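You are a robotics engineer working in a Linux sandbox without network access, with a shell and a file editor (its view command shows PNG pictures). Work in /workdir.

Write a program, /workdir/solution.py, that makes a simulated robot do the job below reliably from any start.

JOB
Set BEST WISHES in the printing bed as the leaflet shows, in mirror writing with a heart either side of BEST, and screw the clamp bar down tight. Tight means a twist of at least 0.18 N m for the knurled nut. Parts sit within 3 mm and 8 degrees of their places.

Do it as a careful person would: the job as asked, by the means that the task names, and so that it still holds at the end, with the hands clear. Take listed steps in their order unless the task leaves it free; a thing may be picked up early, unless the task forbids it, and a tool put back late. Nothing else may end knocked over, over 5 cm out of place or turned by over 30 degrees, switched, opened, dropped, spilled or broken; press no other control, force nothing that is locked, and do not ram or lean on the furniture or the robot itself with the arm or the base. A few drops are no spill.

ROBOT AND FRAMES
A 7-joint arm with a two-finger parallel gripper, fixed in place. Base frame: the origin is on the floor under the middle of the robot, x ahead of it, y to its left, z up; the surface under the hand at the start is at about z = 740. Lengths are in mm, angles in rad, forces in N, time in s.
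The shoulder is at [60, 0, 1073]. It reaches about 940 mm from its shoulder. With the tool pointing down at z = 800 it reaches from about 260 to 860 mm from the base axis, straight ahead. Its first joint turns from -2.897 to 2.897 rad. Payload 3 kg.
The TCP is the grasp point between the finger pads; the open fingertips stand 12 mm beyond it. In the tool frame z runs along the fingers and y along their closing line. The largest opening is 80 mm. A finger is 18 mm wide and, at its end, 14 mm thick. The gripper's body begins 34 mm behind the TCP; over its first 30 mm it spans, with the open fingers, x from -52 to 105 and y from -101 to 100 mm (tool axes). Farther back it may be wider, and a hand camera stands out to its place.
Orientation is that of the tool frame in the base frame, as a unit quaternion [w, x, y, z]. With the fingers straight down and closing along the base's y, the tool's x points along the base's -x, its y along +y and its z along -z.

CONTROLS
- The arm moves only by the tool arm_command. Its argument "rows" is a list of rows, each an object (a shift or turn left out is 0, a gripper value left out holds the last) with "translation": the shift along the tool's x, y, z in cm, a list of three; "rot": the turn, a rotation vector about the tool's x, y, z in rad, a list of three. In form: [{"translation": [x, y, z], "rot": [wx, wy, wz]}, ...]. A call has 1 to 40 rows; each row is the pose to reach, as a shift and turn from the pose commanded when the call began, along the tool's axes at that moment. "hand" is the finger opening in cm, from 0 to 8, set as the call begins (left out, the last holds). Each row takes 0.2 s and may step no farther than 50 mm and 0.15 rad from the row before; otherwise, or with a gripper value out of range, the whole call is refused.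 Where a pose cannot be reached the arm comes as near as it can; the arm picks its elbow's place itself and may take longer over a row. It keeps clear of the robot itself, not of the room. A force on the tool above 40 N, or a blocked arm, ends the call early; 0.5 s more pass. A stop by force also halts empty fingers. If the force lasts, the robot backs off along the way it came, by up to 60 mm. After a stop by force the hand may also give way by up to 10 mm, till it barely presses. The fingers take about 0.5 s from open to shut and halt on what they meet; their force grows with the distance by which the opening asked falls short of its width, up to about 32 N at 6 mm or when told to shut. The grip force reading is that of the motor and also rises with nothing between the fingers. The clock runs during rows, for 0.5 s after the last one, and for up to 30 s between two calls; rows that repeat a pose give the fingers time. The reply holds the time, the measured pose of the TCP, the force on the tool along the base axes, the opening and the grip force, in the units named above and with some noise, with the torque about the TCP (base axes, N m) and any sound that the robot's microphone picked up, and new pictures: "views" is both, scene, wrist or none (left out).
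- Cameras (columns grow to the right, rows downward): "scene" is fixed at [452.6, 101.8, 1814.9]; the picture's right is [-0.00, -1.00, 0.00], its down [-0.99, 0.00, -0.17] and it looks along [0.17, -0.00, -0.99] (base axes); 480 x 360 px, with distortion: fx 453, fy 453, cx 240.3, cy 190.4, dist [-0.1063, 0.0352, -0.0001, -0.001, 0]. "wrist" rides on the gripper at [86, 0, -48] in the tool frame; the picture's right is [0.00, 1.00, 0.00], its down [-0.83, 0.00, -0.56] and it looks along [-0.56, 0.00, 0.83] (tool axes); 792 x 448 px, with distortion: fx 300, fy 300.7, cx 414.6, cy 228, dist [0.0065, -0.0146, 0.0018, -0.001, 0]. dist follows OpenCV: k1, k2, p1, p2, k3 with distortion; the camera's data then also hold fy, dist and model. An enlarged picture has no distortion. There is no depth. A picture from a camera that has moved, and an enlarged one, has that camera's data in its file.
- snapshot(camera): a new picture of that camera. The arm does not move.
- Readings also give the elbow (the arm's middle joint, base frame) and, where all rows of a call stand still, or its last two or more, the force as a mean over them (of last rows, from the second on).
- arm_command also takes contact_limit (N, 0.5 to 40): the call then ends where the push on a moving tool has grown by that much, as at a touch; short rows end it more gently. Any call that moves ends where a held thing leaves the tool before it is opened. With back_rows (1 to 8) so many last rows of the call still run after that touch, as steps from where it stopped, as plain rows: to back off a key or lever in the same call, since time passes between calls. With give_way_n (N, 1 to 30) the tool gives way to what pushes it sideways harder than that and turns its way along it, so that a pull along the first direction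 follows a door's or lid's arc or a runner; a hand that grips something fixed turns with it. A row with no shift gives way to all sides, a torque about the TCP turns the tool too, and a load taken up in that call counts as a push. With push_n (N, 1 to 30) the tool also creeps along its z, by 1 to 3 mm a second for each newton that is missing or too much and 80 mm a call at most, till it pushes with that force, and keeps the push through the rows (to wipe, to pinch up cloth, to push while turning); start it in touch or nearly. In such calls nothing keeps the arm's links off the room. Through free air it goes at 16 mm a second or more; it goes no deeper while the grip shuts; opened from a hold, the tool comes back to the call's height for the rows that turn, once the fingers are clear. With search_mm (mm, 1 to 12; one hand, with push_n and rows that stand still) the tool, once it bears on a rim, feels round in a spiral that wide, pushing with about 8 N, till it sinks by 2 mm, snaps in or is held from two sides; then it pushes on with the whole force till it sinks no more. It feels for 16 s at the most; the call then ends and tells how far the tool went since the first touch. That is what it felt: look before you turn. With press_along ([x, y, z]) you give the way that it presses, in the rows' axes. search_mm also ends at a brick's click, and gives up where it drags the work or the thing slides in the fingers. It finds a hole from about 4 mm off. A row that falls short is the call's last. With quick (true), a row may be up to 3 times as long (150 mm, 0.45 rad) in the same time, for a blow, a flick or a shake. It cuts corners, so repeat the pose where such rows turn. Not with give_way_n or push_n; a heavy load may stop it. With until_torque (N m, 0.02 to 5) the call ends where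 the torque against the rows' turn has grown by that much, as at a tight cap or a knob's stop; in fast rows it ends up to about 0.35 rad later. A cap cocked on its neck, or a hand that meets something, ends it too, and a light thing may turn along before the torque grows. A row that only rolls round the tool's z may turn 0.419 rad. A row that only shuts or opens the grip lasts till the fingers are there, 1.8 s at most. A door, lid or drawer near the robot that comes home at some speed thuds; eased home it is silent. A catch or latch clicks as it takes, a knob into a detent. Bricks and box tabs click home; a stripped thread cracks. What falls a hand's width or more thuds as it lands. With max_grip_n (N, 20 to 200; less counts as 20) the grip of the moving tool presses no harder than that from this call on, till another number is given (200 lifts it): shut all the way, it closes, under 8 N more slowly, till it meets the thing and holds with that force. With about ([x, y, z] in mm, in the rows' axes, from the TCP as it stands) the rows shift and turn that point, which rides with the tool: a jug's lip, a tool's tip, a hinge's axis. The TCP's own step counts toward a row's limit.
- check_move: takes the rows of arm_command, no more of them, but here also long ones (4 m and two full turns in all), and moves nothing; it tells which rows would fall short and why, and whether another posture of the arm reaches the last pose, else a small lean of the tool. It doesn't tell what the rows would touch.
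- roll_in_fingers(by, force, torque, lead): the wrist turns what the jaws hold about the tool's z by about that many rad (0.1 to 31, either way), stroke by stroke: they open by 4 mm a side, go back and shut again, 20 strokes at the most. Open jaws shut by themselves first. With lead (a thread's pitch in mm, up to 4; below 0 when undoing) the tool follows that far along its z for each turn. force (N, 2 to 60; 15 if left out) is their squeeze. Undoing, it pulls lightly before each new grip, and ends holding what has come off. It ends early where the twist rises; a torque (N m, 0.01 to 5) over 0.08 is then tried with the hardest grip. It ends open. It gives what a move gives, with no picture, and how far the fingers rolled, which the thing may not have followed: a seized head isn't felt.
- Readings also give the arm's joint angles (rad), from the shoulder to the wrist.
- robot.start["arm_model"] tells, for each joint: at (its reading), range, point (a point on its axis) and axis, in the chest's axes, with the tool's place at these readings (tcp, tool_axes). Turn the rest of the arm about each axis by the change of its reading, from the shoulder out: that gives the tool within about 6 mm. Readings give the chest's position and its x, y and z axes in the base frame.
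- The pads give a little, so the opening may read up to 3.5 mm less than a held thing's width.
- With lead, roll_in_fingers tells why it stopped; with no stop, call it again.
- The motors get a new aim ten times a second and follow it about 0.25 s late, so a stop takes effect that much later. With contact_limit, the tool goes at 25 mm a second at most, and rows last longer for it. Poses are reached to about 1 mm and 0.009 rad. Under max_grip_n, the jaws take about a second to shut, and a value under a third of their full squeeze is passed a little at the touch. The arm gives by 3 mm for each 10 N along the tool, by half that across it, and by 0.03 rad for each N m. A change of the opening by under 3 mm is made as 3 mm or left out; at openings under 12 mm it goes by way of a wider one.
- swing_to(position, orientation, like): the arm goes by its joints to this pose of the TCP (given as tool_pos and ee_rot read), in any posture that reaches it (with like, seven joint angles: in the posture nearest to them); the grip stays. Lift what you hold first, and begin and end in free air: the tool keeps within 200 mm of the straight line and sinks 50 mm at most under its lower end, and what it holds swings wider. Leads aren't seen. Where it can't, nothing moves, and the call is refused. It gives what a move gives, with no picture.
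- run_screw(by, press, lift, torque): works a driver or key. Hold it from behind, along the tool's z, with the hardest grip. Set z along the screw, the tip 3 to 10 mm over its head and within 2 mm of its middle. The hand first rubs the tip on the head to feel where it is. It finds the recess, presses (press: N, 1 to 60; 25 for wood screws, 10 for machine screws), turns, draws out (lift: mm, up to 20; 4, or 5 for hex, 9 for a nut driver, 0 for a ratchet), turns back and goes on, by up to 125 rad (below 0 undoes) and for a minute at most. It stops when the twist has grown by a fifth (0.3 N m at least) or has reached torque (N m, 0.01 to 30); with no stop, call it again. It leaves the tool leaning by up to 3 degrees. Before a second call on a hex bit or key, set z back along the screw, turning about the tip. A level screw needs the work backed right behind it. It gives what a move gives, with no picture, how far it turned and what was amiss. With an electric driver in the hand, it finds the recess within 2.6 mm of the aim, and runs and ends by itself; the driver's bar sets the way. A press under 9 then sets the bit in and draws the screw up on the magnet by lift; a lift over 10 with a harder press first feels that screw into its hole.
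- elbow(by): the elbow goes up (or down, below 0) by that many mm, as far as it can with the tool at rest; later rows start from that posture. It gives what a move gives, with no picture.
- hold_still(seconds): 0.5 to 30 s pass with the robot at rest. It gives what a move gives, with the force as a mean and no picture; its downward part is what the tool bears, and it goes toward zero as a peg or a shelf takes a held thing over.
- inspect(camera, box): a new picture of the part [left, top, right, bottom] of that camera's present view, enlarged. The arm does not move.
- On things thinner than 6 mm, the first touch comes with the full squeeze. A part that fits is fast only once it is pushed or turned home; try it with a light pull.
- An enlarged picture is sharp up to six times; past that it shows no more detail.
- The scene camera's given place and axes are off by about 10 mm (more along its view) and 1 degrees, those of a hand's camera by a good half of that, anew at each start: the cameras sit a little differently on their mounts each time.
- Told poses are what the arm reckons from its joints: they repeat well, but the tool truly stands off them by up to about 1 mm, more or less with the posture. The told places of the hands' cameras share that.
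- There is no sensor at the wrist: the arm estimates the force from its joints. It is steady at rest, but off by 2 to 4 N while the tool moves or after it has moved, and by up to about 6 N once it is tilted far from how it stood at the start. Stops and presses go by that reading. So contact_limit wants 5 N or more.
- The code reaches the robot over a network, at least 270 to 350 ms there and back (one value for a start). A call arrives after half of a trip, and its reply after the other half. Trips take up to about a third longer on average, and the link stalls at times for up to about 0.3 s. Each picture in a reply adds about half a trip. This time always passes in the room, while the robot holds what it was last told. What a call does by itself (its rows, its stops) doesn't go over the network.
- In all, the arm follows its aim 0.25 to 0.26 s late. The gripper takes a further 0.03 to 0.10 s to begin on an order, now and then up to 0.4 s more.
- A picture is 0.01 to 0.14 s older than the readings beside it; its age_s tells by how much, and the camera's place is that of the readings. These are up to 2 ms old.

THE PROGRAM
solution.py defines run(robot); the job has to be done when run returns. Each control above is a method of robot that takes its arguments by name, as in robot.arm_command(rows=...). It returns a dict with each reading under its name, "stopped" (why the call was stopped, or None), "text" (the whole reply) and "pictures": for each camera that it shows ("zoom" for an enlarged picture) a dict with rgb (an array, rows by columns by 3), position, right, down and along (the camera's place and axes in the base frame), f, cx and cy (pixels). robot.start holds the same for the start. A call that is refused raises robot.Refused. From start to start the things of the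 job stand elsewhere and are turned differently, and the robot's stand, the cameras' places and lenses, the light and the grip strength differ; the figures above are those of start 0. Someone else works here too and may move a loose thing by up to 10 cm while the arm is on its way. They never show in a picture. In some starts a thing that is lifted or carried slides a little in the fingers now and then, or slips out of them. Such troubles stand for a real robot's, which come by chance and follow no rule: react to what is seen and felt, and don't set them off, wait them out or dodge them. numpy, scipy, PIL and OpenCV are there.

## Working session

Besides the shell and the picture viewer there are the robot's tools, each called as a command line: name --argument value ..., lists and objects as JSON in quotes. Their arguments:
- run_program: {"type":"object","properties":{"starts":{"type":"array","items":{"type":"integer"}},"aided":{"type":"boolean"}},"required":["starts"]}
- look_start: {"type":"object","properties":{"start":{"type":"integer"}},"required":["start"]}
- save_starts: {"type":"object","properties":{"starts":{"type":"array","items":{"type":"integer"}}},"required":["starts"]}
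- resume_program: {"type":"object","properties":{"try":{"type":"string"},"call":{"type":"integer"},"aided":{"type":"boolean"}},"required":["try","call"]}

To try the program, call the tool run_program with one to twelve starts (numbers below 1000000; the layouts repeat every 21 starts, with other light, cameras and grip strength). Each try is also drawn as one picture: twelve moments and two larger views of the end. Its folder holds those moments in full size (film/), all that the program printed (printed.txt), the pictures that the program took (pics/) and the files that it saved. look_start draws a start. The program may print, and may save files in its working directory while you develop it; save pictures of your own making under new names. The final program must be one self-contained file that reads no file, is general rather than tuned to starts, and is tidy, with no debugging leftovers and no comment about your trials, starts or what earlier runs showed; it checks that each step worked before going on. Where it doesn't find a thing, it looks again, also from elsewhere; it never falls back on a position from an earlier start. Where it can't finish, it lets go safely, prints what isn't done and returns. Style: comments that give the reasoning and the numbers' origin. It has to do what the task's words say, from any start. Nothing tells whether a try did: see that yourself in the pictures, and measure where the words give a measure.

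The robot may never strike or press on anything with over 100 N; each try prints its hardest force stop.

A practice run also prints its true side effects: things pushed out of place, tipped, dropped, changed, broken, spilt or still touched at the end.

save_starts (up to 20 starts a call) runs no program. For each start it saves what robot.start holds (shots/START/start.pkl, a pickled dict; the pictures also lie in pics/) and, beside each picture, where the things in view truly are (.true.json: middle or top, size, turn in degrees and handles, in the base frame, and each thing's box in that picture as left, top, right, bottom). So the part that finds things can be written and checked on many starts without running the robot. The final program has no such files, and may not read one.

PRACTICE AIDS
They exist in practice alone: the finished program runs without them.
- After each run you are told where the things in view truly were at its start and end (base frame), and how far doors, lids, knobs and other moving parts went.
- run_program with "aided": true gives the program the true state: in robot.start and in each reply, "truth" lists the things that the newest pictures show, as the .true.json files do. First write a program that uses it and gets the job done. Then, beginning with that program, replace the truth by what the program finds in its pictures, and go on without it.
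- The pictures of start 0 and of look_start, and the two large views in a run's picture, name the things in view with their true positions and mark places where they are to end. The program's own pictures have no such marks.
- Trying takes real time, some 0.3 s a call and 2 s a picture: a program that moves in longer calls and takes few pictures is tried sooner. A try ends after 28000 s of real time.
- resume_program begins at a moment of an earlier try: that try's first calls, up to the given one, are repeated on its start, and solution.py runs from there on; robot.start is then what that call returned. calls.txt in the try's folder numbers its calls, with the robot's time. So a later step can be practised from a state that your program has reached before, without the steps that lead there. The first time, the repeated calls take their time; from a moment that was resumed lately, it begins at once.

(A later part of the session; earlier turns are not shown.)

```bash
cd /workdir && ls && wc -l src/* && cat build.sh
```

```text
build.sh
lib0.py
pics
runs
shots
solution.py
src
start0
tmp
   201 src/a_geom.py
   105 src/b_parts.py
   344 src/c_view.py
   156 src/d_arm.py
   265 src/e_world.py
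   276 src/f_plan.py
   285 src/g_work.py
   401 src/h_job.py
  2033 total
#!/bin/bash
# ./build.sh      -> final solution.py (no #DEV lines);  ./build.sh dev -> with notes + recorder
cd /workdir
python - "$1" <<'PY'
import glob,sys
parts=[open(f).read().strip('\n') for f in sorted(glob.glob('src/*.py'))]
s='\n\n\n'.join(parts)+'\n'
if sys.argv[1]=='dev': s+=open('tmp/rec.py').read()
else: s=''.join(l for l in s.splitlines(True) if '#DEV' not in l)
open('solution.py','w').write(s); compile(s,'solution.py','exec')
PY
```

```bash
cd /workdir && cat src/h_job.py
```

```text
# ---------------------------------------------------------------------------
# The job.
# ---------------------------------------------------------------------------

# The leaflet's rows from above, left to right as seen from the robot; all glyphs point away from it.
FAR_ROW = ("heart", "T", "S", "E", "B", "heart")
NEAR_ROW = ("S", "E", "H", "S", "I", "W")
NUT_ON, NUT_HOME = STUD_TOP - 2, SPACER_TOP + 5     # a nut sinks 2 mm before its thread takes
NUT_WIDTH, NUT_GAP = 26.2, 35.0
TOUCH = 7           # N; the force reading wanders by up to 4 N on the move
# Tight is 0.18 N m. The arm's estimate of a twist on the move may be 0.12 too high, so a nut is
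# snug at 0.3 and is drawn on from there; the pads slip on it at about 0.45.
SNUG, FIRM = 0.3, 0.5


class Seat:
    """Where a part belongs in the bed's frame, in each of the turns that look alike."""

    def __init__(self, name, place):
        count = {"H": 2, "I": 2, "bar": 2, "nut": 12}.get(name, 1)
        self.name, self.frames = name, [upright(place, 2 * math.pi * k / count) for k in range(count)]

    def nearest(self, frame):
        return min(self.frames, key=lambda own: apart(own, frame)[1])


class Job(Looker):
    """The leaflet's steps: the far row, the near row, the bar and the nuts."""

    def __init__(self, robot):
        super().__init__(robot)
        self.steps = [[Seat(name, ((k - 2.5) * PITCH, y, PLATE)) for k, name in enumerate(row)][::-1]
                      for row, y in ((FAR_ROW, ROW), (NEAR_ROW, -ROW))]
        self.steps += [[Seat("bar", (0, 0, SPACER_TOP))], [Seat("nut", (x, 0, NUT_HOME)) for x in (STUD, -STUD)]]
        self.dragged = None     # where the bed was left after it had been pulled nearer

    def open_steps(self):
        filled = [part.seat for part in self.world.seated]
        steps = [[seat for seat in step if seat not in filled] for step in self.steps]
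        return [step for step in steps if step]

    def work(self):
        setbacks, lost = 0, True    # setbacks since a part was last seated
        for _ in range(100):        # 15 parts, and far more second tries than they ever need
            seated = len(self.world.seated)
            try:
                if lost:
                    self.take_stock((0, 0.5, -0.5)[setbacks % 3])
                    lost = False
                self.planner.whim = max(setbacks - 2, 0)
                if self.open_steps():
                    self.advance(self.open_steps()[0])
                elif self.check_seats():
                    return
                setbacks *= len(self.world.seated) == seated
            except (Setback, self.robot.Refused) as setback:
                print(f"Setback: {setback}")
                setbacks, lost = setbacks + 1, True
                if setbacks > 7:
                    return

    def take_stock(self, turned):
        self.free_hand()
        if not self.bed:
            self.get_bearings()
        self.world.parts = [self.bed] + self.world.seated
        self.check_seats()
        self.survey(turned, [seat.name for seat in itertools.chain(*self.open_steps())])
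        for seat in itertools.chain(*self.open_steps()):
            for part in self.world.named(seat.name):
                if part.shape is not NUT and self.is_home(part.frame, seat):
                    part.seat = seat

    def is_home(self, frame, seat):
        frame = inverse(self.bed.frame) @ frame
        distance, angle = apart(frame, seat.nearest(frame))
        return distance < 2.5 and (frame[2, 2] > 0.99 if seat.name == "nut" else angle < 0.12)

    def shows_home(self, view, part, seat):
        """Whether the picture shows the right part right down in its seat, the right way round."""
        view = view.but(self.world.covers(part))
        home = self.bed.frame @ seat.nearest(inverse(self.bed.frame) @ part.frame)
        score, seen = judge([view], part.shape, fit([view], part.shape, home, 1.5, loose((1, 1, 0.5), 0.02)), 0.3)
        good = score > 0.3 and seen.name in (seat.name, None) and self.is_home(seen.frame, seat)
        note("   home %s %.2f" % (seen.name, score), (inverse(home) @ seen.frame)[:3, 3], np.array(getattr(seen, "dbg", [0] * 4))[1:4] * 100, "" if good else "NOT HOME") if not good or not part.seat else None  #DEV
        return good

    def check_seats(self):
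        """Looks whether all that was seated still is; what shows amiss twice is forgotten."""
        view = self.locate_bed()
        amiss = [part for part in self.world.seated if not self.shows_home(view, part, part.seat)]
        if amiss:
            view = self.look(carry(self.bed.frame, BED.corners), 250, self.ahead + 1.2, 0.2, 0.25)
            self.follow_bed(view, self.bed.frame, 3)
            amiss = [part for part in amiss if not self.shows_home(view, part, part.seat)]
            self.world.parts = [part for part in self.world.parts if part not in amiss]
        self.check_studs(view.but(self.world.covers(self.bed)))
        return not amiss

    def check_studs(self, view):
        """Takes note of nuts that sit on a stud, at any height, and haven't been drawn tight."""
        for seat in self.steps[-1]:
            if all(part.seat is not seat for part in self.world.seated):
                frames = [fit([view], NUT, shifted(self.bed.frame @ seat.frames[0], Z * rise), 2, loose((0.5, 0.5, 2), 0.03))
                          for rise in range(-4, 9, 3)]
                score, nut = max((judge([view], NUT, frame) for frame in frames), key=lambda guess: guess[0])
                note("   stud %.2f" % score, nut.middle)  #DEV
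                if score > 0.5:
                    self.world.parts.append(nut)

    # --- choosing what to do next ---

    def goals(self, seat):
        lift = Z * (NUT_ON - NUT_HOME) * (seat.name == "nut")
        return [Target(shifted(self.bed.frame @ frame, lift), 0, None) for frame in seat.frames]

    def advance(self, seats):
        """Makes one move toward filling one of the seats."""
        world, planner = self.world, self.planner
        for seat in seats if seats[0].name == "nut" else ():
            for nut in world.named("nut"):
                x, y, z = (inverse(self.bed.frame @ seat.frames[0]) @ nut.frame)[:3, 3]
                if math.hypot(x, y) < 4 and -4 < z < STUD_TOP - NUT_HOME + 2:
                    return self.grip_on_stud(nut, seat)     # a pull on it could lift the bed
        self.make_room()
        wanted = [(seat, part) for seat in seats for part in world.named(seat.name)]
        wanted += [(seat, part) for seat in seats if seat.name in GLYPHS and not world.named(seat.name)
                   for part in world.named(None)]
        for boldness, (seat, part) in itertools.product(range(4), wanted):
            move = planner.plan(part, self.goals(seat), boldness)
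            if move:
                return self.move(part, *move, seat)
        # A part that is needed later may be in the way. The spare blocks have to stay put.
        later = [part for seat in itertools.chain(*self.open_steps()) for part in world.named(seat.name)]
        middles = [part.middle for _, part in wanted] + [self.goals(seat)[0].frame[:3, 3] for seat in seats]
        for part in set(later) if wanted else ():
            if any(0 < math.dist(part.middle, middle) < 45 + part.shape.radius for middle in middles):
                for move in planner.moves(part, part.frame, grips_of(part.shape), planner.stops(part, STANDING)):
                    return self.move(part, *move, None)
        raise Setback(f"no {' or '.join(seat.name for seat in seats)} can be {'reached' if wanted else 'found'}")

    def make_room(self):
        """Slides the bed a little if it lies too far off or too near the leaflet, by a grip across
        the rails of its near row, which the bar would cover."""
        bed, planner = self.bed, self.planner
        if (planner.hardship(bed.frame) < 0.75 or any(part.shape is BAR for part in self.world.seated)
                or self.dragged is not None and apart(self.dragged, bed.frame)[0] < 15):
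            return
        goal = planner.better_place(bed)
        grips = [Grip(upright((0, -ROW, PLATE + 13.5), angle) @ pose(axes=DOWN), 38.9, 47.9, 0, False) for angle in (0, math.pi)]
        for grip, _ in planner.moves(bed, bed.frame, grips, [] if goal is None else [Target(goal, 0, goal)]):
            note("drag", (inverse(bed.frame) @ goal)[:3, 3])  #DEV
            self.travel(above(bed.frame @ grip.hold), grip.opening)
            if not self.follow_bed(self.picture(bed.corners), bed.frame, 3):
                raise Setback("the bed has moved")
            self.clasp(bed.frame @ grip.hold, grip)
            self.go(between(self.arm.aim, goal @ inverse(bed.frame) @ self.arm.aim, 4, 0.02), contact_limit=25)
            self.world.shift(bed, self.arm.tool @ inverse(grip.hold))
            self.let_go(grip.opening)
            self.locate_bed()
            self.dragged = bed.frame
            return

    # --- taking and setting down ---

    def lower(self, goal, slow=6.0):
        """Comes down to a pose, the last mm slowly, till it touches. Gives how far short it ends."""
        near = above(goal, min(slow, self.arm.aim[2, 3] - goal[2, 3]))
        self.go(between(self.arm.aim, near) + between(near, goal, 2), contact_limit=TOUCH)
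        return self.arm.tool[2, 3] - goal[2, 3]

    def clasp(self, tool, grip):
        """Comes down round a thing from above it, and shuts the fingers on it."""
        self.go(between(self.arm.aim, above(tool, HOVER - 4)))
        if self.lower(tool) > 2.5:
            raise Setback("the fingers met something on their way down")
        self.go([self.arm.aim], 0)
        note("   clasp", self.arm.gap, difference(self.arm.tool, tool)[:3])  #DEV
        least, most = (grip.width - 3.6, grip.width + 1.5) if grip.width else (8, grip.opening - 4)
        if not least < self.arm.gap < most:     # the pads give by up to 3.5 mm
            raise Setback(f"the fingers shut to a gap of {self.arm.gap} mm")

    def let_go(self, gap):
        self.load = None
        self.go([self.arm.aim], gap)
        self.go(between(self.arm.aim, above(self.arm.aim), 14))

    def glance_round(self, view, place):
        """Takes note of what has come to stand near a place since the survey."""
        self.notice(view, [spot for spot in self.world.unexplained(view.aimed(place, 75, 0.7))
                           if math.dist(spot, place) < 70])

    def confirm(self, part, grip):
        """From right above a part, fits and reads it afresh; tells whether the grip is still good."""
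        self.travel(above(part.frame @ grip.hold), grip.opening)
        view = self.picture(np.vstack([part.corners, around(part.middle, 45)]))
        alone = view.but(self.world.covers(part))
        guesses = [nudged(part.frame, (0, 0, 0, 0, 0, mm / part.shape.radius)) for mm in range(-5, 6)]
        frame = search(alone, part.shape, guesses[5:6] if part.shape is NUT else guesses, 8, 0.7, -Z)[0][1]
        score, seen = judge([alone], part.shape, self.world.refit([alone], part.shape, frame, 2), 0.1)
        note("   hover %s %.2f" % (seen.name, score), seen.middle - part.middle, "%.1f deg" % np.degrees(apart(seen.frame, part.frame)[1]), np.array(getattr(seen, "dbg", [0] * 4))[1:4] * 100)  #DEV
        if score < SEEN:
            self.mistakes.append(part.middle)
            raise Setback(f"the {part.name or 'block'} isn't where it was")
        if part.shape is NUT:       # its turn doesn't show, and doesn't matter
            seen.frame = seen.frame @ upright((0, 0, 0), turn_vector(inverse(seen.frame) @ part.frame)[2])
        same = seen.name in (part.name, None) and apart(seen.frame, part.frame)[1] < 0.4
        part.name, part.frame = seen.name or part.name, seen.frame
        self.glance_round(view, part.middle)
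        efforts = self.planner.efforts(self.planner.gauge(part), [part.frame @ grip.hold], [grip.opening], least=1)
        return same and np.isfinite(efforts[0])

    def move(self, part, grip, target, seat):
        """Takes a part to its seat, or to a stop on the mat."""
        note("move", part.name, part.middle, "w%s/%.0f" % (grip.width, grip.opening), grip.hold[:3, 3], "lean %.0f>%.0f" % tuple(np.degrees(leans(np.array([part.frame, target.frame]) @ grip.hold))), "seat" if target.rest is None else "stop", "t=%.0f" % self.arm.reply["clock"])  #DEV
        if not self.confirm(part, grip):
            return
        if target.rest is None and part.name != seat.name:
            raise Setback("a block can't be read")
        self.clasp(part.frame @ grip.hold, grip)
        # The pads square and centre the part; along them, it is where the hand's error left it.
        error = inverse(part.frame @ grip.hold) @ self.arm.tool
        hold = grip.hold @ pose(error[:3, 3] * (1, 0, 1), turn(Y * turn_vector(error)[1]))
        self.load, self.grip = part, grip._replace(hold=hold)
        if self.go(between(self.arm.aim, above(self.arm.aim), 7)):
            raise Setback(f"the {part.name} can't be lifted")
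        if target.rest is None:
            self.set_in(seat, inverse(self.bed.frame) @ target.frame)
        else:
            self.set_aside(target)

    def study_load(self):
        """Fits the part in the fingers, and tells whether it shows. It can have slid only along the
        pads and turned only about their closing line. Such a pose has to show better than the one
        that it was taken in, and the more so the more it is turned: a turn that hides a shaded
        face gains up to 0.5 a rad by that alone."""
        part = self.load
        view, tool = self.picture(np.vstack([part.corners, around(part.middle, 22)])), self.arm.tool

        def rated(frame, reach, shift, swing):
            known = loose((shift, 0.3, shift), (0.005, swing, 0.005), tool[:3, :3])
            frame = fit([view], part.shape, frame, reach, known)
            return judge([view], part.shape, frame)[0], frame

        def merit(entry):
            return entry[0] - 0.7 * apart(entry[1], part.frame)[1]

        kept = rated(part.frame, 1.5, 0.5, 0.02)
        slid = max((rated(tool @ pose((x, 0, z), turn(Y * swing / part.shape.radius)) @ inverse(self.grip.hold), 3, 4, 0.15)
                    for x, z, swing in grid((-4, 0, 4), (0, 4, 8), (-10, -5, 0, 5, 10))), key=merit)
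        score, frame = slid if merit(slid) > merit(kept) + 0.04 else kept
        note("   load", *[x for s, f in (kept, slid) for d in [difference(f, part.frame)] for x in ("%.2f" % s, d[:3] @ tool[:3, :3], "%.1f |" % np.degrees(d[3:] @ tool[:3, 1]))], self.arm.gap, "SLID" if frame is slid[1] else "")  #DEV
        if score > SEEN:
            part.frame, self.grip = frame, self.grip._replace(hold=inverse(frame) @ tool)
        return score > SEEN

    def can_reach(self, frame):
        """Whether the load can be brought to that pose, and let go of there."""
        room, tool = self.planner.gauge(self.load), frame @ self.grip.hold
        return np.isfinite(self.planner.efforts(room, [tool, tool], [self.arm.gap, self.grip.opening], least=0)).all()

    def set_aside(self, target=None):
        """Sets the load down on the mat: at the target if that can still be, else wherever it can."""
        part, planner = self.load, self.planner
        for _ in range(3):
            if target is None:
                targets = planner.stops(part, STANDING) + [stop._replace(cost=stop.cost + 3) for stop in planner.stops(part, LYING + [part.frame[:3, :3]])]
                target = next(planner.moves(part, None, [self.grip], targets), (None, None))[1]
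            if target is None:
                break
            self.travel(above(target.frame @ self.grip.hold))
            if self.grip.width:
                self.study_load()
            self.glance_round(self.picture(around(target.frame[:3, 3], 60)), target.frame[:3, 3])
            near = carry(inverse(target.rest), self.world.obstacles(part))
            if self.can_reach(target.frame) and part.solid.distance(near).min() > -1:
                self.lower(shifted(target.frame @ self.grip.hold, -0.3 * Z), 10)
                self.let_go(self.grip.opening + WIDER)
                part.frame = target.rest
                return
            target = None
        raise Setback(f"there is no place to set the {part.name} down")

    def feel_in(self):
        """Presses lightly on a rim and feels round for the way in. Tells whether it found one."""
        down = -self.arm.tool[2, :3]
        reply = self.arm.restart(self.robot.arm_command(rows=[{}] * 3, push_n=8, search_mm=3, press_along=list(down)))
        note("   feel", reply["tool_pos"], reply["force"], (reply["stopped"] or "")[:60])  #DEV
        return reply["stopped"] is not None

    def set_in(self, seat, place):
        """Brings the load over its place in the bed, sees both from there, and lowers it. The tool's
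        true height is off by up to 1 mm both here and where the part was taken."""
        part, bed, taken = self.load, self.bed, self.grip.hold
        entry = {"bar": STUD_TOP - SPACER_TOP, "nut": 2}.get(seat.name, 10)     # till it meets a rim
        for _ in range(4):
            self.travel(above(bed.frame @ place @ self.grip.hold))
            if not self.study_load():
                break
            if not self.follow_bed(self.picture(bed.corners), bed.frame, 3):
                self.locate_bed()
                continue
            if not self.can_reach(bed.frame @ place):
                return self.set_aside()
            goal = bed.frame @ place @ self.grip.hold
            self.go(between(self.arm.aim, above(goal, HOVER - 4)))
            if self.lower(above(goal, entry + 4), 4) < 2:
                # The joints stick a little; the miss stays the same on the rest of the way down.
                miss = difference(above(goal, entry + 4), self.arm.tool)
                self.lower(shifted(goal, miss[:3] * (1, 1, 0) - 2 * Z), entry + 6)
                note("   lowered miss", miss[:3], "short %.1f" % (self.arm.tool - goal)[2, 3], self.arm.reply["force"])  #DEV
                # How far a nut has slid in the fingers is less sure than its rim is high.
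                sure = part.shape is not NUT or apart(taken, self.grip.hold)[0] < 1.8
                sunk = sure and (self.arm.tool - goal)[2, 3] < min(0.8 * entry, 3.5) or self.feel_in()
                if sunk and (self.arm.tool - goal)[2, 3] < 3.5:
                    return self.screw(part, seat) if part.shape is NUT else self.release(part, seat)
            self.go(between(self.arm.aim, above(goal), 10))
        raise Setback(f"the {part.name} won't go into its place")

    def release(self, part, seat, gap=None):
        """Lets go of a part in its seat, and looks whether it is home."""
        self.let_go(gap or self.grip.opening)
        view = self.picture(np.vstack([part.corners, self.bed.corners]))
        if not (self.follow_bed(view, self.bed.frame, 3) and self.shows_home(view, part, seat)):
            if not self.shows_home(self.locate_bed(), part, seat):
                raise Setback(f"the {part.name} isn't home")
        part.seat, part.frame = seat, self.bed.frame @ seat.nearest(inverse(self.bed.frame) @ part.frame)

    def grip_on_stud(self, nut, seat):
        """Takes hold of a nut that already sits on its stud, and screws it down."""
        x, y, _ = (self.bed.frame @ seat.frames[0])[:3, 3]
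        nut.frame = upright((x, y, nut.frame[2, 3]), 0)
        grips = [grip for grip in grips_of(NUT) if grip.final]
        for grip, _ in self.planner.moves(nut, nut.frame, grips, [Target(nut.frame, 0, None)]):
            self.confirm(nut, grip)
            self.clasp(upright(nut.frame[:3, 3], 0) @ grip.hold, grip)
            return self.screw(nut, seat)
        raise Setback("the nut on its stud can't be reached")

    def twist(self, torque):
        """Turns the gripped nut along its thread (M6, 1 mm a turn), till the last joint ends or the
        torque is met. Gives the angle at which it was met, or inf."""
        arm, first = self.arm, self.arm.joints[6]
        angles = span(0, max(arm.chain.high[6] - first, 0), 0.13)
        stop = self.go([arm.aim @ upright((0, 0, a / (2 * math.pi)), a) for a in angles], until_torque=torque)
        note("   twist", torque, "%.1f" % (arm.joints[6] - first), bool(stop), arm.tool[:3, 3], arm.gap, "%.2f" % arm.joints[2])  #DEV
        return arm.joints[6] - first if "torque" in (stop or "") else math.inf

    def screw(self, nut, seat):
        """Runs the nut down stroke by stroke with the hardest grip. The first nut tips the bar, whose
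        other end rises by 2 mm, so the twist may grow slowly: a nut counts as tight once it has been
        snug from the start, and drawn on from there, in three strokes running."""
        arm, self.load, drawn = self.arm, None, 0
        # At this height the pads span the nut wherever it is, and clear the bar's raised end.
        place = np.r_[arm.aim[:2, 3], self.bed.frame[2, 3] + NUT_HOME + 17.5]
        for count in range(24):
            if count:
                self.go([arm.aim], NUT_GAP)
                angles = span(0, arm.joints[6] - arm.chain.low[6], 0.4)
                self.go([arm.aim @ upright((0, 0, 0), -a) for a in angles])
                self.go(between(arm.aim, upright(place, heading(-arm.aim[:3, 0])) @ pose(axes=DOWN), 3))
                self.go([arm.aim], 0)
            if not -3.6 < arm.gap - NUT_WIDTH < 1.5:
                raise Setback("the nut isn't between the fingers")
            snug_at = self.twist(SNUG)
            if snug_at < math.inf:
                self.twist(FIRM)
            drawn = drawn + 1 if snug_at < 1.5 else 0
            if drawn >= 3 and count >= 11:      # the thread takes 41 rad, or up to ten strokes
                nut.frame = self.bed.frame @ seat.frames[0]
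                return self.release(nut, seat, NUT_GAP)
        raise Setback("the nut doesn't draw tight")

    def free_hand(self):
        """After a setback: sets down what is held, or opens the fingers a little, and rises."""
        arm = self.arm
        if self.load:
            try:
                self.go(between(arm.aim, above(arm.aim, 20), 10))
                return self.set_aside()
            except Setback:
                pass
        if self.load:       # no good place: it is set down on whatever is below
            self.lower(shifted(arm.aim, Z * (MAT_TOP - self.load.corners[:, 2].min())), 20)
        if arm.tool[2, 3] < MAT_TOP + 110:
            self.let_go(min(arm.gap + 6, WIDE) if arm.reply["gripper_force"] > 5 and arm.gap > 3 else None)


def run(robot):
    job = Job(robot)
    try:
        job.work()
    finally:
        try:
            job.free_hand()
        except (Setback, robot.Refused) as setback:
            print(f"The hand couldn't be freed: {setback}")
    left = [seat.name for step in job.open_steps() for seat in step]
    print(f"Not done: {', '.join(left)}" if left else "The type is set and the clamp bar is screwed down.")
```

```bash
cd /workdir && cat src/f_plan.py
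```

```text
# ---------------------------------------------------------------------------
# Planning: how to grip a part, where to set it down, and the way there.
# ---------------------------------------------------------------------------

MOST_LEAN = 1.1     # rad from upright; beyond it the hand's body meets the table
HOVER = 42.0        # this far above its seat, a block is 10 mm over the seated ones

STANDING, LYING = [np.eye(3)], [turn(Y * side * math.pi / 2) for side in (1, -1)]

# hold is the tool's pose in the part's frame; opening is the gap at which the fingers come and
# go; a part can be set in the bed only with a final grip. A pinch has no width of its own.
Grip = collections.namedtuple("Grip", "hold width opening cost final")
Target = collections.namedtuple("Target", "frame cost rest")    # let go at frame, it ends at rest
WIDER = 10.0        # on the mat the fingers open this much more, so that a part can settle


def grips_across(closing, anchor, width, cost, depths, final, asides=(0,), spare=9.0):
    """Grips that close along an axis through the anchor, from all round that axis. The TCP stays
    depth short of the anchor and so much aside of it; short and straight is best."""
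    first = X if abs(closing[2]) > 0.5 else -Z
    for side, step, depth, aside in itertools.product((1, -1), range(48), depths, asides):
        along = turn(closing * step * math.pi / 24) @ first
        axes = np.c_[np.cross(side * closing, along), side * closing, along]
        yield Grip(pose(anchor - depth * along + aside * axes[:, 0], axes), width, width + spare,
                   cost + 0.05 * depth + 0.08 * abs(aside), final(step, depth))


@functools.cache
def grips_of(shape):
    """The grips in which only the pads touch the part, and with 50 mm² or more."""
    if shape is BLOCK:      # in the bed, only the printed sides of a block lie free
        kinds = ((Y, 21.5, 18, 0), (X, 21.5, 16, 0.3), (Y, 5, 26, 1.2), (Z, 16, 32, 1.5))
        grips = [grip for axis, height, width, cost in kinds
                 for grip in grips_across(axis, Z * height, width, cost, (3.5, 7, 10.5, 14),
                                          lambda *_: cost == 0, (-8, -4, 0, 4, 8))]
    elif shape is NUT:      # it is screwed about the tool's z, so that has to be its axis
        grips = [grip for k in range(12)
                 for grip in grips_across(level(k * math.pi / 12), Z * 9, 26.2, 0, (5.5, 8.5, 11),
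                                          lambda step, depth: step == 0 and depth < 6)]
    else:                   # between the rows, the fingers can open by 2.3 mm a side
        grips = list(grips_across(Y, Z * 12, 11.3, 0, (6.8,), lambda *_: True, spare=4.7))
    hand = functools.cache(lambda gap: hand_shape(gap, NOMINAL_CAMERA))
    pad = grid(np.arange(-8, 9, 2), [0], np.arange(-7, 12, 2))     # a point for each 4 mm²
    return [grip for grip in grips
            if hand(grip.width + 5).distance(carry(inverse(grip.hold), shape.wire)).min() > (1.5 if shape is BAR else 2.4)
            and np.sum(shape.distance(carry(grip.hold, pad + Y * (grip.width / 2 - 1))) < 0) > 12]


def pinches(part):
    """Grips about level across a part as it lies, whichever way it is turned. They hold it in no
    known pose, but well enough to fetch it out of a corner: both pads meet it near its widest,
    3 mm or more from their rims."""
    grips, points = [], carry(part.frame, part.shape.wire) - part.middle
    yaws = heading(part.frame[:3, 1]) + np.arange(24) * math.pi / 12
    for yaw, lean, skew in grid(yaws, span(-0.75, 0.75, 0.0625), (0, -0.13, 0.13)):
        axes = turn(Z * yaw) @ turn(X * skew) @ turn(Y * lean) @ DOWN
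        x, y, z = (points @ axes).T
        askew = math.acos(min(abs(axes[:, 1] @ part.frame[:3, :3]).max(), 1))
        for depth, aside in grid((7, 10.5, 13.5), (-4, 0, 4)) if np.ptp(y) < 60 else ():
            met = y[(abs(x - aside) < 6) & (z + depth < 9)]
            if len(met) and np.ptp(met) > np.ptp(y) - 4:
                tool = pose(part.middle + axes @ (aside, (y.min() + y.max()) / 2, -depth), axes)
                cost = 0.08 * (depth + abs(aside)) + 3 * askew
                grips.append(Grip(inverse(part.frame) @ tool, None, np.ptp(y) + 7, cost, False))
    return grips


def leans(tools):
    return np.arccos(np.clip(-tools[..., 2, 2], -1, 1))


def above(tool, height=HOVER):
    """The pose from which the tool comes down: as upright a way as runs along the pads."""
    return shifted(tool, height * unit(Z - tool[2, 1] * tool[:3, 1]))


class Planner:
    """Judges poses and ways of the hand against what is known of the table."""

    def __init__(self, chain, world, camera):
        self.chain, self.world = chain, world
        self.hand = functools.cache(lambda gap: hand_shape(gap, camera))
        self.whim, self.dice = 0.0, np.random.default_rng(0)    # chance costs, to get out of a rut

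    def gauge(self, *but):
        """A function that tells how much room the hand has at a pose, in mm, leaving some parts
        out. A load is given as points in the tool's frame."""
        world, points = self.world, self.world.obstacles(*but)
        broad = [(part.solid, inverse(part.frame)) for part in world.parts
                 if part.shape in (BED, BAR) and part not in but]

        def room(tool, gap, load=np.zeros((0, 3))):
            hand = self.hand(round(gap))
            corners = carry(tool, hand.corners)
            # The floor's height is sure, so 1 mm over it is worth 3 mm beside anything else.
            rooms = [3 * (corners[:, 2] - world.floor(corners)).min() - 3]
            if rooms[0] > 0:
                near = carry(inverse(tool), points)
                near = near[(abs(near[:, :2]) < 135).all(axis=1) & (near[:, 2] < 40)]
                rooms += [hand.distance(near).min(initial=30),
                          world.from_walls(carry(tool, np.vstack([hand.wire, load])))]
                rooms += [solid.distance(carry(back, corners)).min() for solid, back in broad]
            return min(rooms)

        return room

    def links_clear(self, joints):
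        """Whether the forearm and the wrist, as balls of 70 mm radius, keep off the room."""
        points = self.chain.forward(joints)[1]
        balls = np.stack([(points[:, 3] + points[:, 4]) / 2, points[:, 4]], axis=1)
        return np.array([min(self.world.from_walls(ball), ball[:, 2].min() - MAT_TOP) > 70
                         for ball in balls])

    def efforts(self, room, tools, gaps, least=2.0):
        """A cost for each pose: tight room and joints near their ends add to it; inf: can't be."""
        rooms = np.array([room(tool, gap) for tool, gap in zip(tools, gaps)])
        costs = np.where(rooms < least, np.inf, 0.2 * np.maximum(7 - rooms, 0))
        free = np.isfinite(costs)
        if free.any():
            joints, strains = self.chain.solve(np.asarray(tools)[free])
            costs[free] += np.where(self.links_clear(joints), strains, np.inf)
        return costs

    def moves(self, part, source, grips, targets):
        """Yields (grip, target) for taking the part from source (None: it is in the hand) to each
        of the targets that it can get to, the easiest first. Pairs are tested only as they come up."""
        if not grips or not targets:
            return
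        room, holds = self.gauge(part), np.array([grip.hold for grip in grips])
        gaps = np.array([grip.opening for grip in grips])
        ends = np.array([target.frame for target in targets])[None] @ holds[:, None]
        costs = np.where(leans(ends) < MOST_LEAN, 1.5 * leans(ends) ** 2, np.inf)
        costs += np.add.outer([grip.cost for grip in grips], [target.cost for target in targets])
        costs += self.whim * np.add.outer(self.dice.random(len(grips)), self.dice.random(len(targets)))
        if source is not None:
            starts = source @ holds
            likely = np.isfinite(costs).any(axis=1) & (leans(starts) < MOST_LEAN)
            costs[~likely] = np.inf
            least = 2.0 if grips[0].width else 0.2      # a pinch is the last resort
            costs[likely] += (1.5 * leans(starts[likely]) ** 2
                              + self.efforts(room, starts[likely], gaps[likely], least))[:, None]
            costs -= 0.03 * np.einsum("gab,gtab->gt", starts[:, :3, :3], ends[..., :3, :3])  # turn little
        order = np.argsort(costs, axis=None)[:min(np.isfinite(costs).sum(), 4000)]
        ready, done = [], set()
        for first in range(0, len(order) + 64, 64):
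            chunk = np.unravel_index(order[first:first + 64], costs.shape)
            while ready and ready[0][0] <= costs[chunk].min(initial=np.inf):
                _, g, t = heapq.heappop(ready)
                if t not in done:
                    done.add(t)
                    yield grips[g], targets[t]
            wider = 0 if targets[0].rest is None else WIDER
            totals = costs[chunk] + self.efforts(room, ends[chunk], gaps[chunk[0]] + wider, least=0.8)
            for total, g, t in zip(totals, *chunk):
                if np.isfinite(total) and room(ends[g, t], (grips[g].width or gaps[g]) - 1) > 0.5:
                    heapq.heappush(ready, (total, g, t))

    def free_spots(self, part):
        """Up to three places on the mat with room round them, handy for the arm, with costs."""
        world = self.world
        spots = carry(world.mat, grid(span(-390, 390, 20), span(-135, 135, 20), [0]))
        points = world.obstacles(part)
        points = points[points[:, 2] > MAT_TOP + 1][::4]
        room = np.linalg.norm(spots[:, None, :2] - points[:, :2], axis=2).min(axis=1)
        costs = (np.maximum(80 - room, 0) / 30 + np.linalg.norm(spots - part.middle, axis=1) / 2000
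                 + np.maximum(abs(np.linalg.norm(spots[:, :2], axis=1) - 580) - 90, 0) / 100)
        for _ in range(3):
            best = costs.argmin()
            yield spots[best], costs[best]
            costs[np.linalg.norm(spots - spots[best], axis=1) < 90] = np.inf

    def stops(self, part, rests):
        """Targets on the mat at which the part can be let go in one of these attitudes and gripped
        anew. A block rights itself from 0.76 rad about its x and 0.53 about its y (its foot's half
        width over the height of its centre of mass), so it may be let go at half of that."""
        points, targets = self.world.obstacles(part), []
        tilts = [0 * X]
        if part.shape is BLOCK and rests is STANDING:
            tilts += [side * tilt for side in (-1, 1) for tilt in (0.2 * X, 0.4 * X, 0.14 * Y, 0.28 * Y)]

        def set_down(spot, axes):
            frame = centred(part.shape, spot, axes)
            return shifted(frame, Z * (MAT_TOP - carry(frame, part.shape.corners)[:, 2].min()))

        for spot, cost in self.free_spots(part):
            near = points[(points[:, 2] > MAT_TOP + 1) & (np.linalg.norm(points - spot, axis=1) < 140)]
            for axes, k in itertools.product(rests, range(12)):
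                axes = turn(Z * k * math.pi / 6) @ axes
                rest = set_down(spot, axes)
                if part.solid.distance(carry(inverse(rest), near)).min(initial=99) > 12:
                    targets += [Target(set_down(spot, axes @ turn(tilt)), cost + 2 * np.linalg.norm(tilt), rest)
                                for tilt in tilts]
        return targets

    def first_move(self, part, source, goals, grips, later, stops=(STANDING, LYING)):
        """The first (grip, target) toward the goals, or None: straight there, or else by a stop
        on the mat in the first of these attitudes, or by a stop in the next one before that.
        After a stop, the later grips are used."""
        for move in self.moves(part, source, [grip for grip in grips if grip.final], goals):
            return move
        for count, rests in enumerate(stops):
            for grip, target in itertools.islice(self.moves(part, source, grips, self.stops(part, rests)), 8):
                if self.first_move(part, target.rest, goals, later, later, stops[:count]):
                    return grip, target
        return None

    def plan(self, part, goals, boldness):
        """The first move of a part toward the goals. At boldness 0 the hand is to be nearly upright
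        in the bed; at 1 it may lean there; at 2 the fingers come only 2.5 mm off the part; at 3 a
        pinch takes it to a free place as it lies."""
        grips = [grip._replace(final=grip.final and (boldness > 0 or leans(grip.hold) < 0.45))
                 for grip in grips_of(part.shape)]
        if boldness < 3:
            narrow = [grip._replace(opening=min(grip.opening, grip.width + 5)) for grip in grips]
            return self.first_move(part, part.frame, goals, narrow if boldness == 2 else grips, grips)
        moves = self.moves(part, part.frame, pinches(part), self.stops(part, [part.frame[:3, :3]]))
        return next((move for move in itertools.islice(moves, 12)
                     if self.first_move(part, move[1].rest, goals, grips, grips)), None)

    def hardship(self, bed):
        """How awkward a bed at that pose is: the upright hand has to reach the far corner pockets
        and the studs, and to turn right round over the studs without grazing the leaflet."""
        def hands(place, count):
            return [bed @ upright(place, 2 * math.pi * k / count) @ pose(axes=DOWN) for k in range(count)]

        corners = [hands((side * 2.5 * PITCH, ROW, 33), 2) for side in (-1, 1)]
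        studs = [hands((side * STUD, 0, 37), 12) for side in (-1, 1)]
        wire = self.hand(40).wire
        room = min(self.world.from_walls(carry(tool, wire)) for tools in corners + studs for tool in tools)
        strains = self.chain.solve([*corners[0], *corners[1], *studs[0][::6], *studs[1][::6]])[1]
        return max(strains.reshape(4, 2).min(axis=1).max(), (12 - room) / 10 if room > 1 else np.inf)

    def better_place(self, bed):
        """A handier pose to which the bed can slide on the mat, or None. It stays well within the
        5 cm and 30 degrees that the task allows."""
        points = self.world.obstacles(bed, *self.world.seated)
        points, found = points[points[:, 2] > MAT_TOP + 1], []
        for x, y, angle in grid(range(-30, 31, 15), range(-40, 11, 10), (-0.2, 0, 0.2)):
            step = np.r_[self.world.mat[:3, :3] @ (x, y, 0), 0, 0, angle]
            way = [nudged(bed.frame, share * step) for share in (0.5, 1)]
            if (math.hypot(x, y) < 43 and self.world.floor(carry(way[1], BED.corners)).min() == MAT_TOP
                    and min(BED.distance(carry(inverse(frame), points)).min(initial=9) for frame in way) > 4):
                found.append((self.hardship(way[1]) + math.hypot(x, y) / 50 + 2 * abs(angle), way[1]))
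        cost, frame = min(found, key=lambda entry: entry[0], default=(np.inf, None))
        return frame if cost < self.hardship(bed.frame) else None

    def route(self, start, joints, goal, gap, load=None):
        """Poses a row apart from start to goal, over all that lies about; or None. The tool turns
        as it would if the joints went straight to their ends, which keeps them in range. Its place
        goes straight, or on a bow toward the robot where reach or the leaflet ask for that."""
        ends, strains = self.chain.solve([goal])
        if not np.isfinite(strains[0]):
            return None
        part, hold = load or (None, None)
        held = carry(inverse(hold), part.solid.corners) if load else np.zeros((0, 3))
        room, body = self.gauge(part), np.vstack([self.hand(round(gap)).corners, held])
        least = min(10, room(start, gap, held) - 1, room(goal, gap, held) - 1)
        safe = self.world.obstacles(part)[:, 2].max() + 10
        count = 3 + int(max(abs(ends[0] - joints).max() / 0.12, apart(start, goal)[0] / 40))
        tools = self.chain.forward(np.linspace(joints, ends[0], count))[0]
        tools[0], tools[-1] = start, goal
        for bow, lift in sorted(itertools.product((0, 50, 120, 220), (0, 70, 180)), key=sum):
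            way = []
            for share, tool in zip(np.linspace(0, 1, count), tools):
                place = start[:3, 3] + share * (goal - start)[:3, 3]
                place -= bow * math.sin(math.pi * share) ** 0.7 * level(heading(place))
                place[2] = max(place[2], safe + lift - (body @ tool[2, :3]).min())
                way.append(pose(place, tool[:3, :3]))
            path = through([start, *way, goal])
            if all(room(tool, gap, held) > least for tool in path):
                postures = self.chain.follow(joints, path)
                if postures is not None and self.links_clear(postures).all():
                    return path
        return None
```

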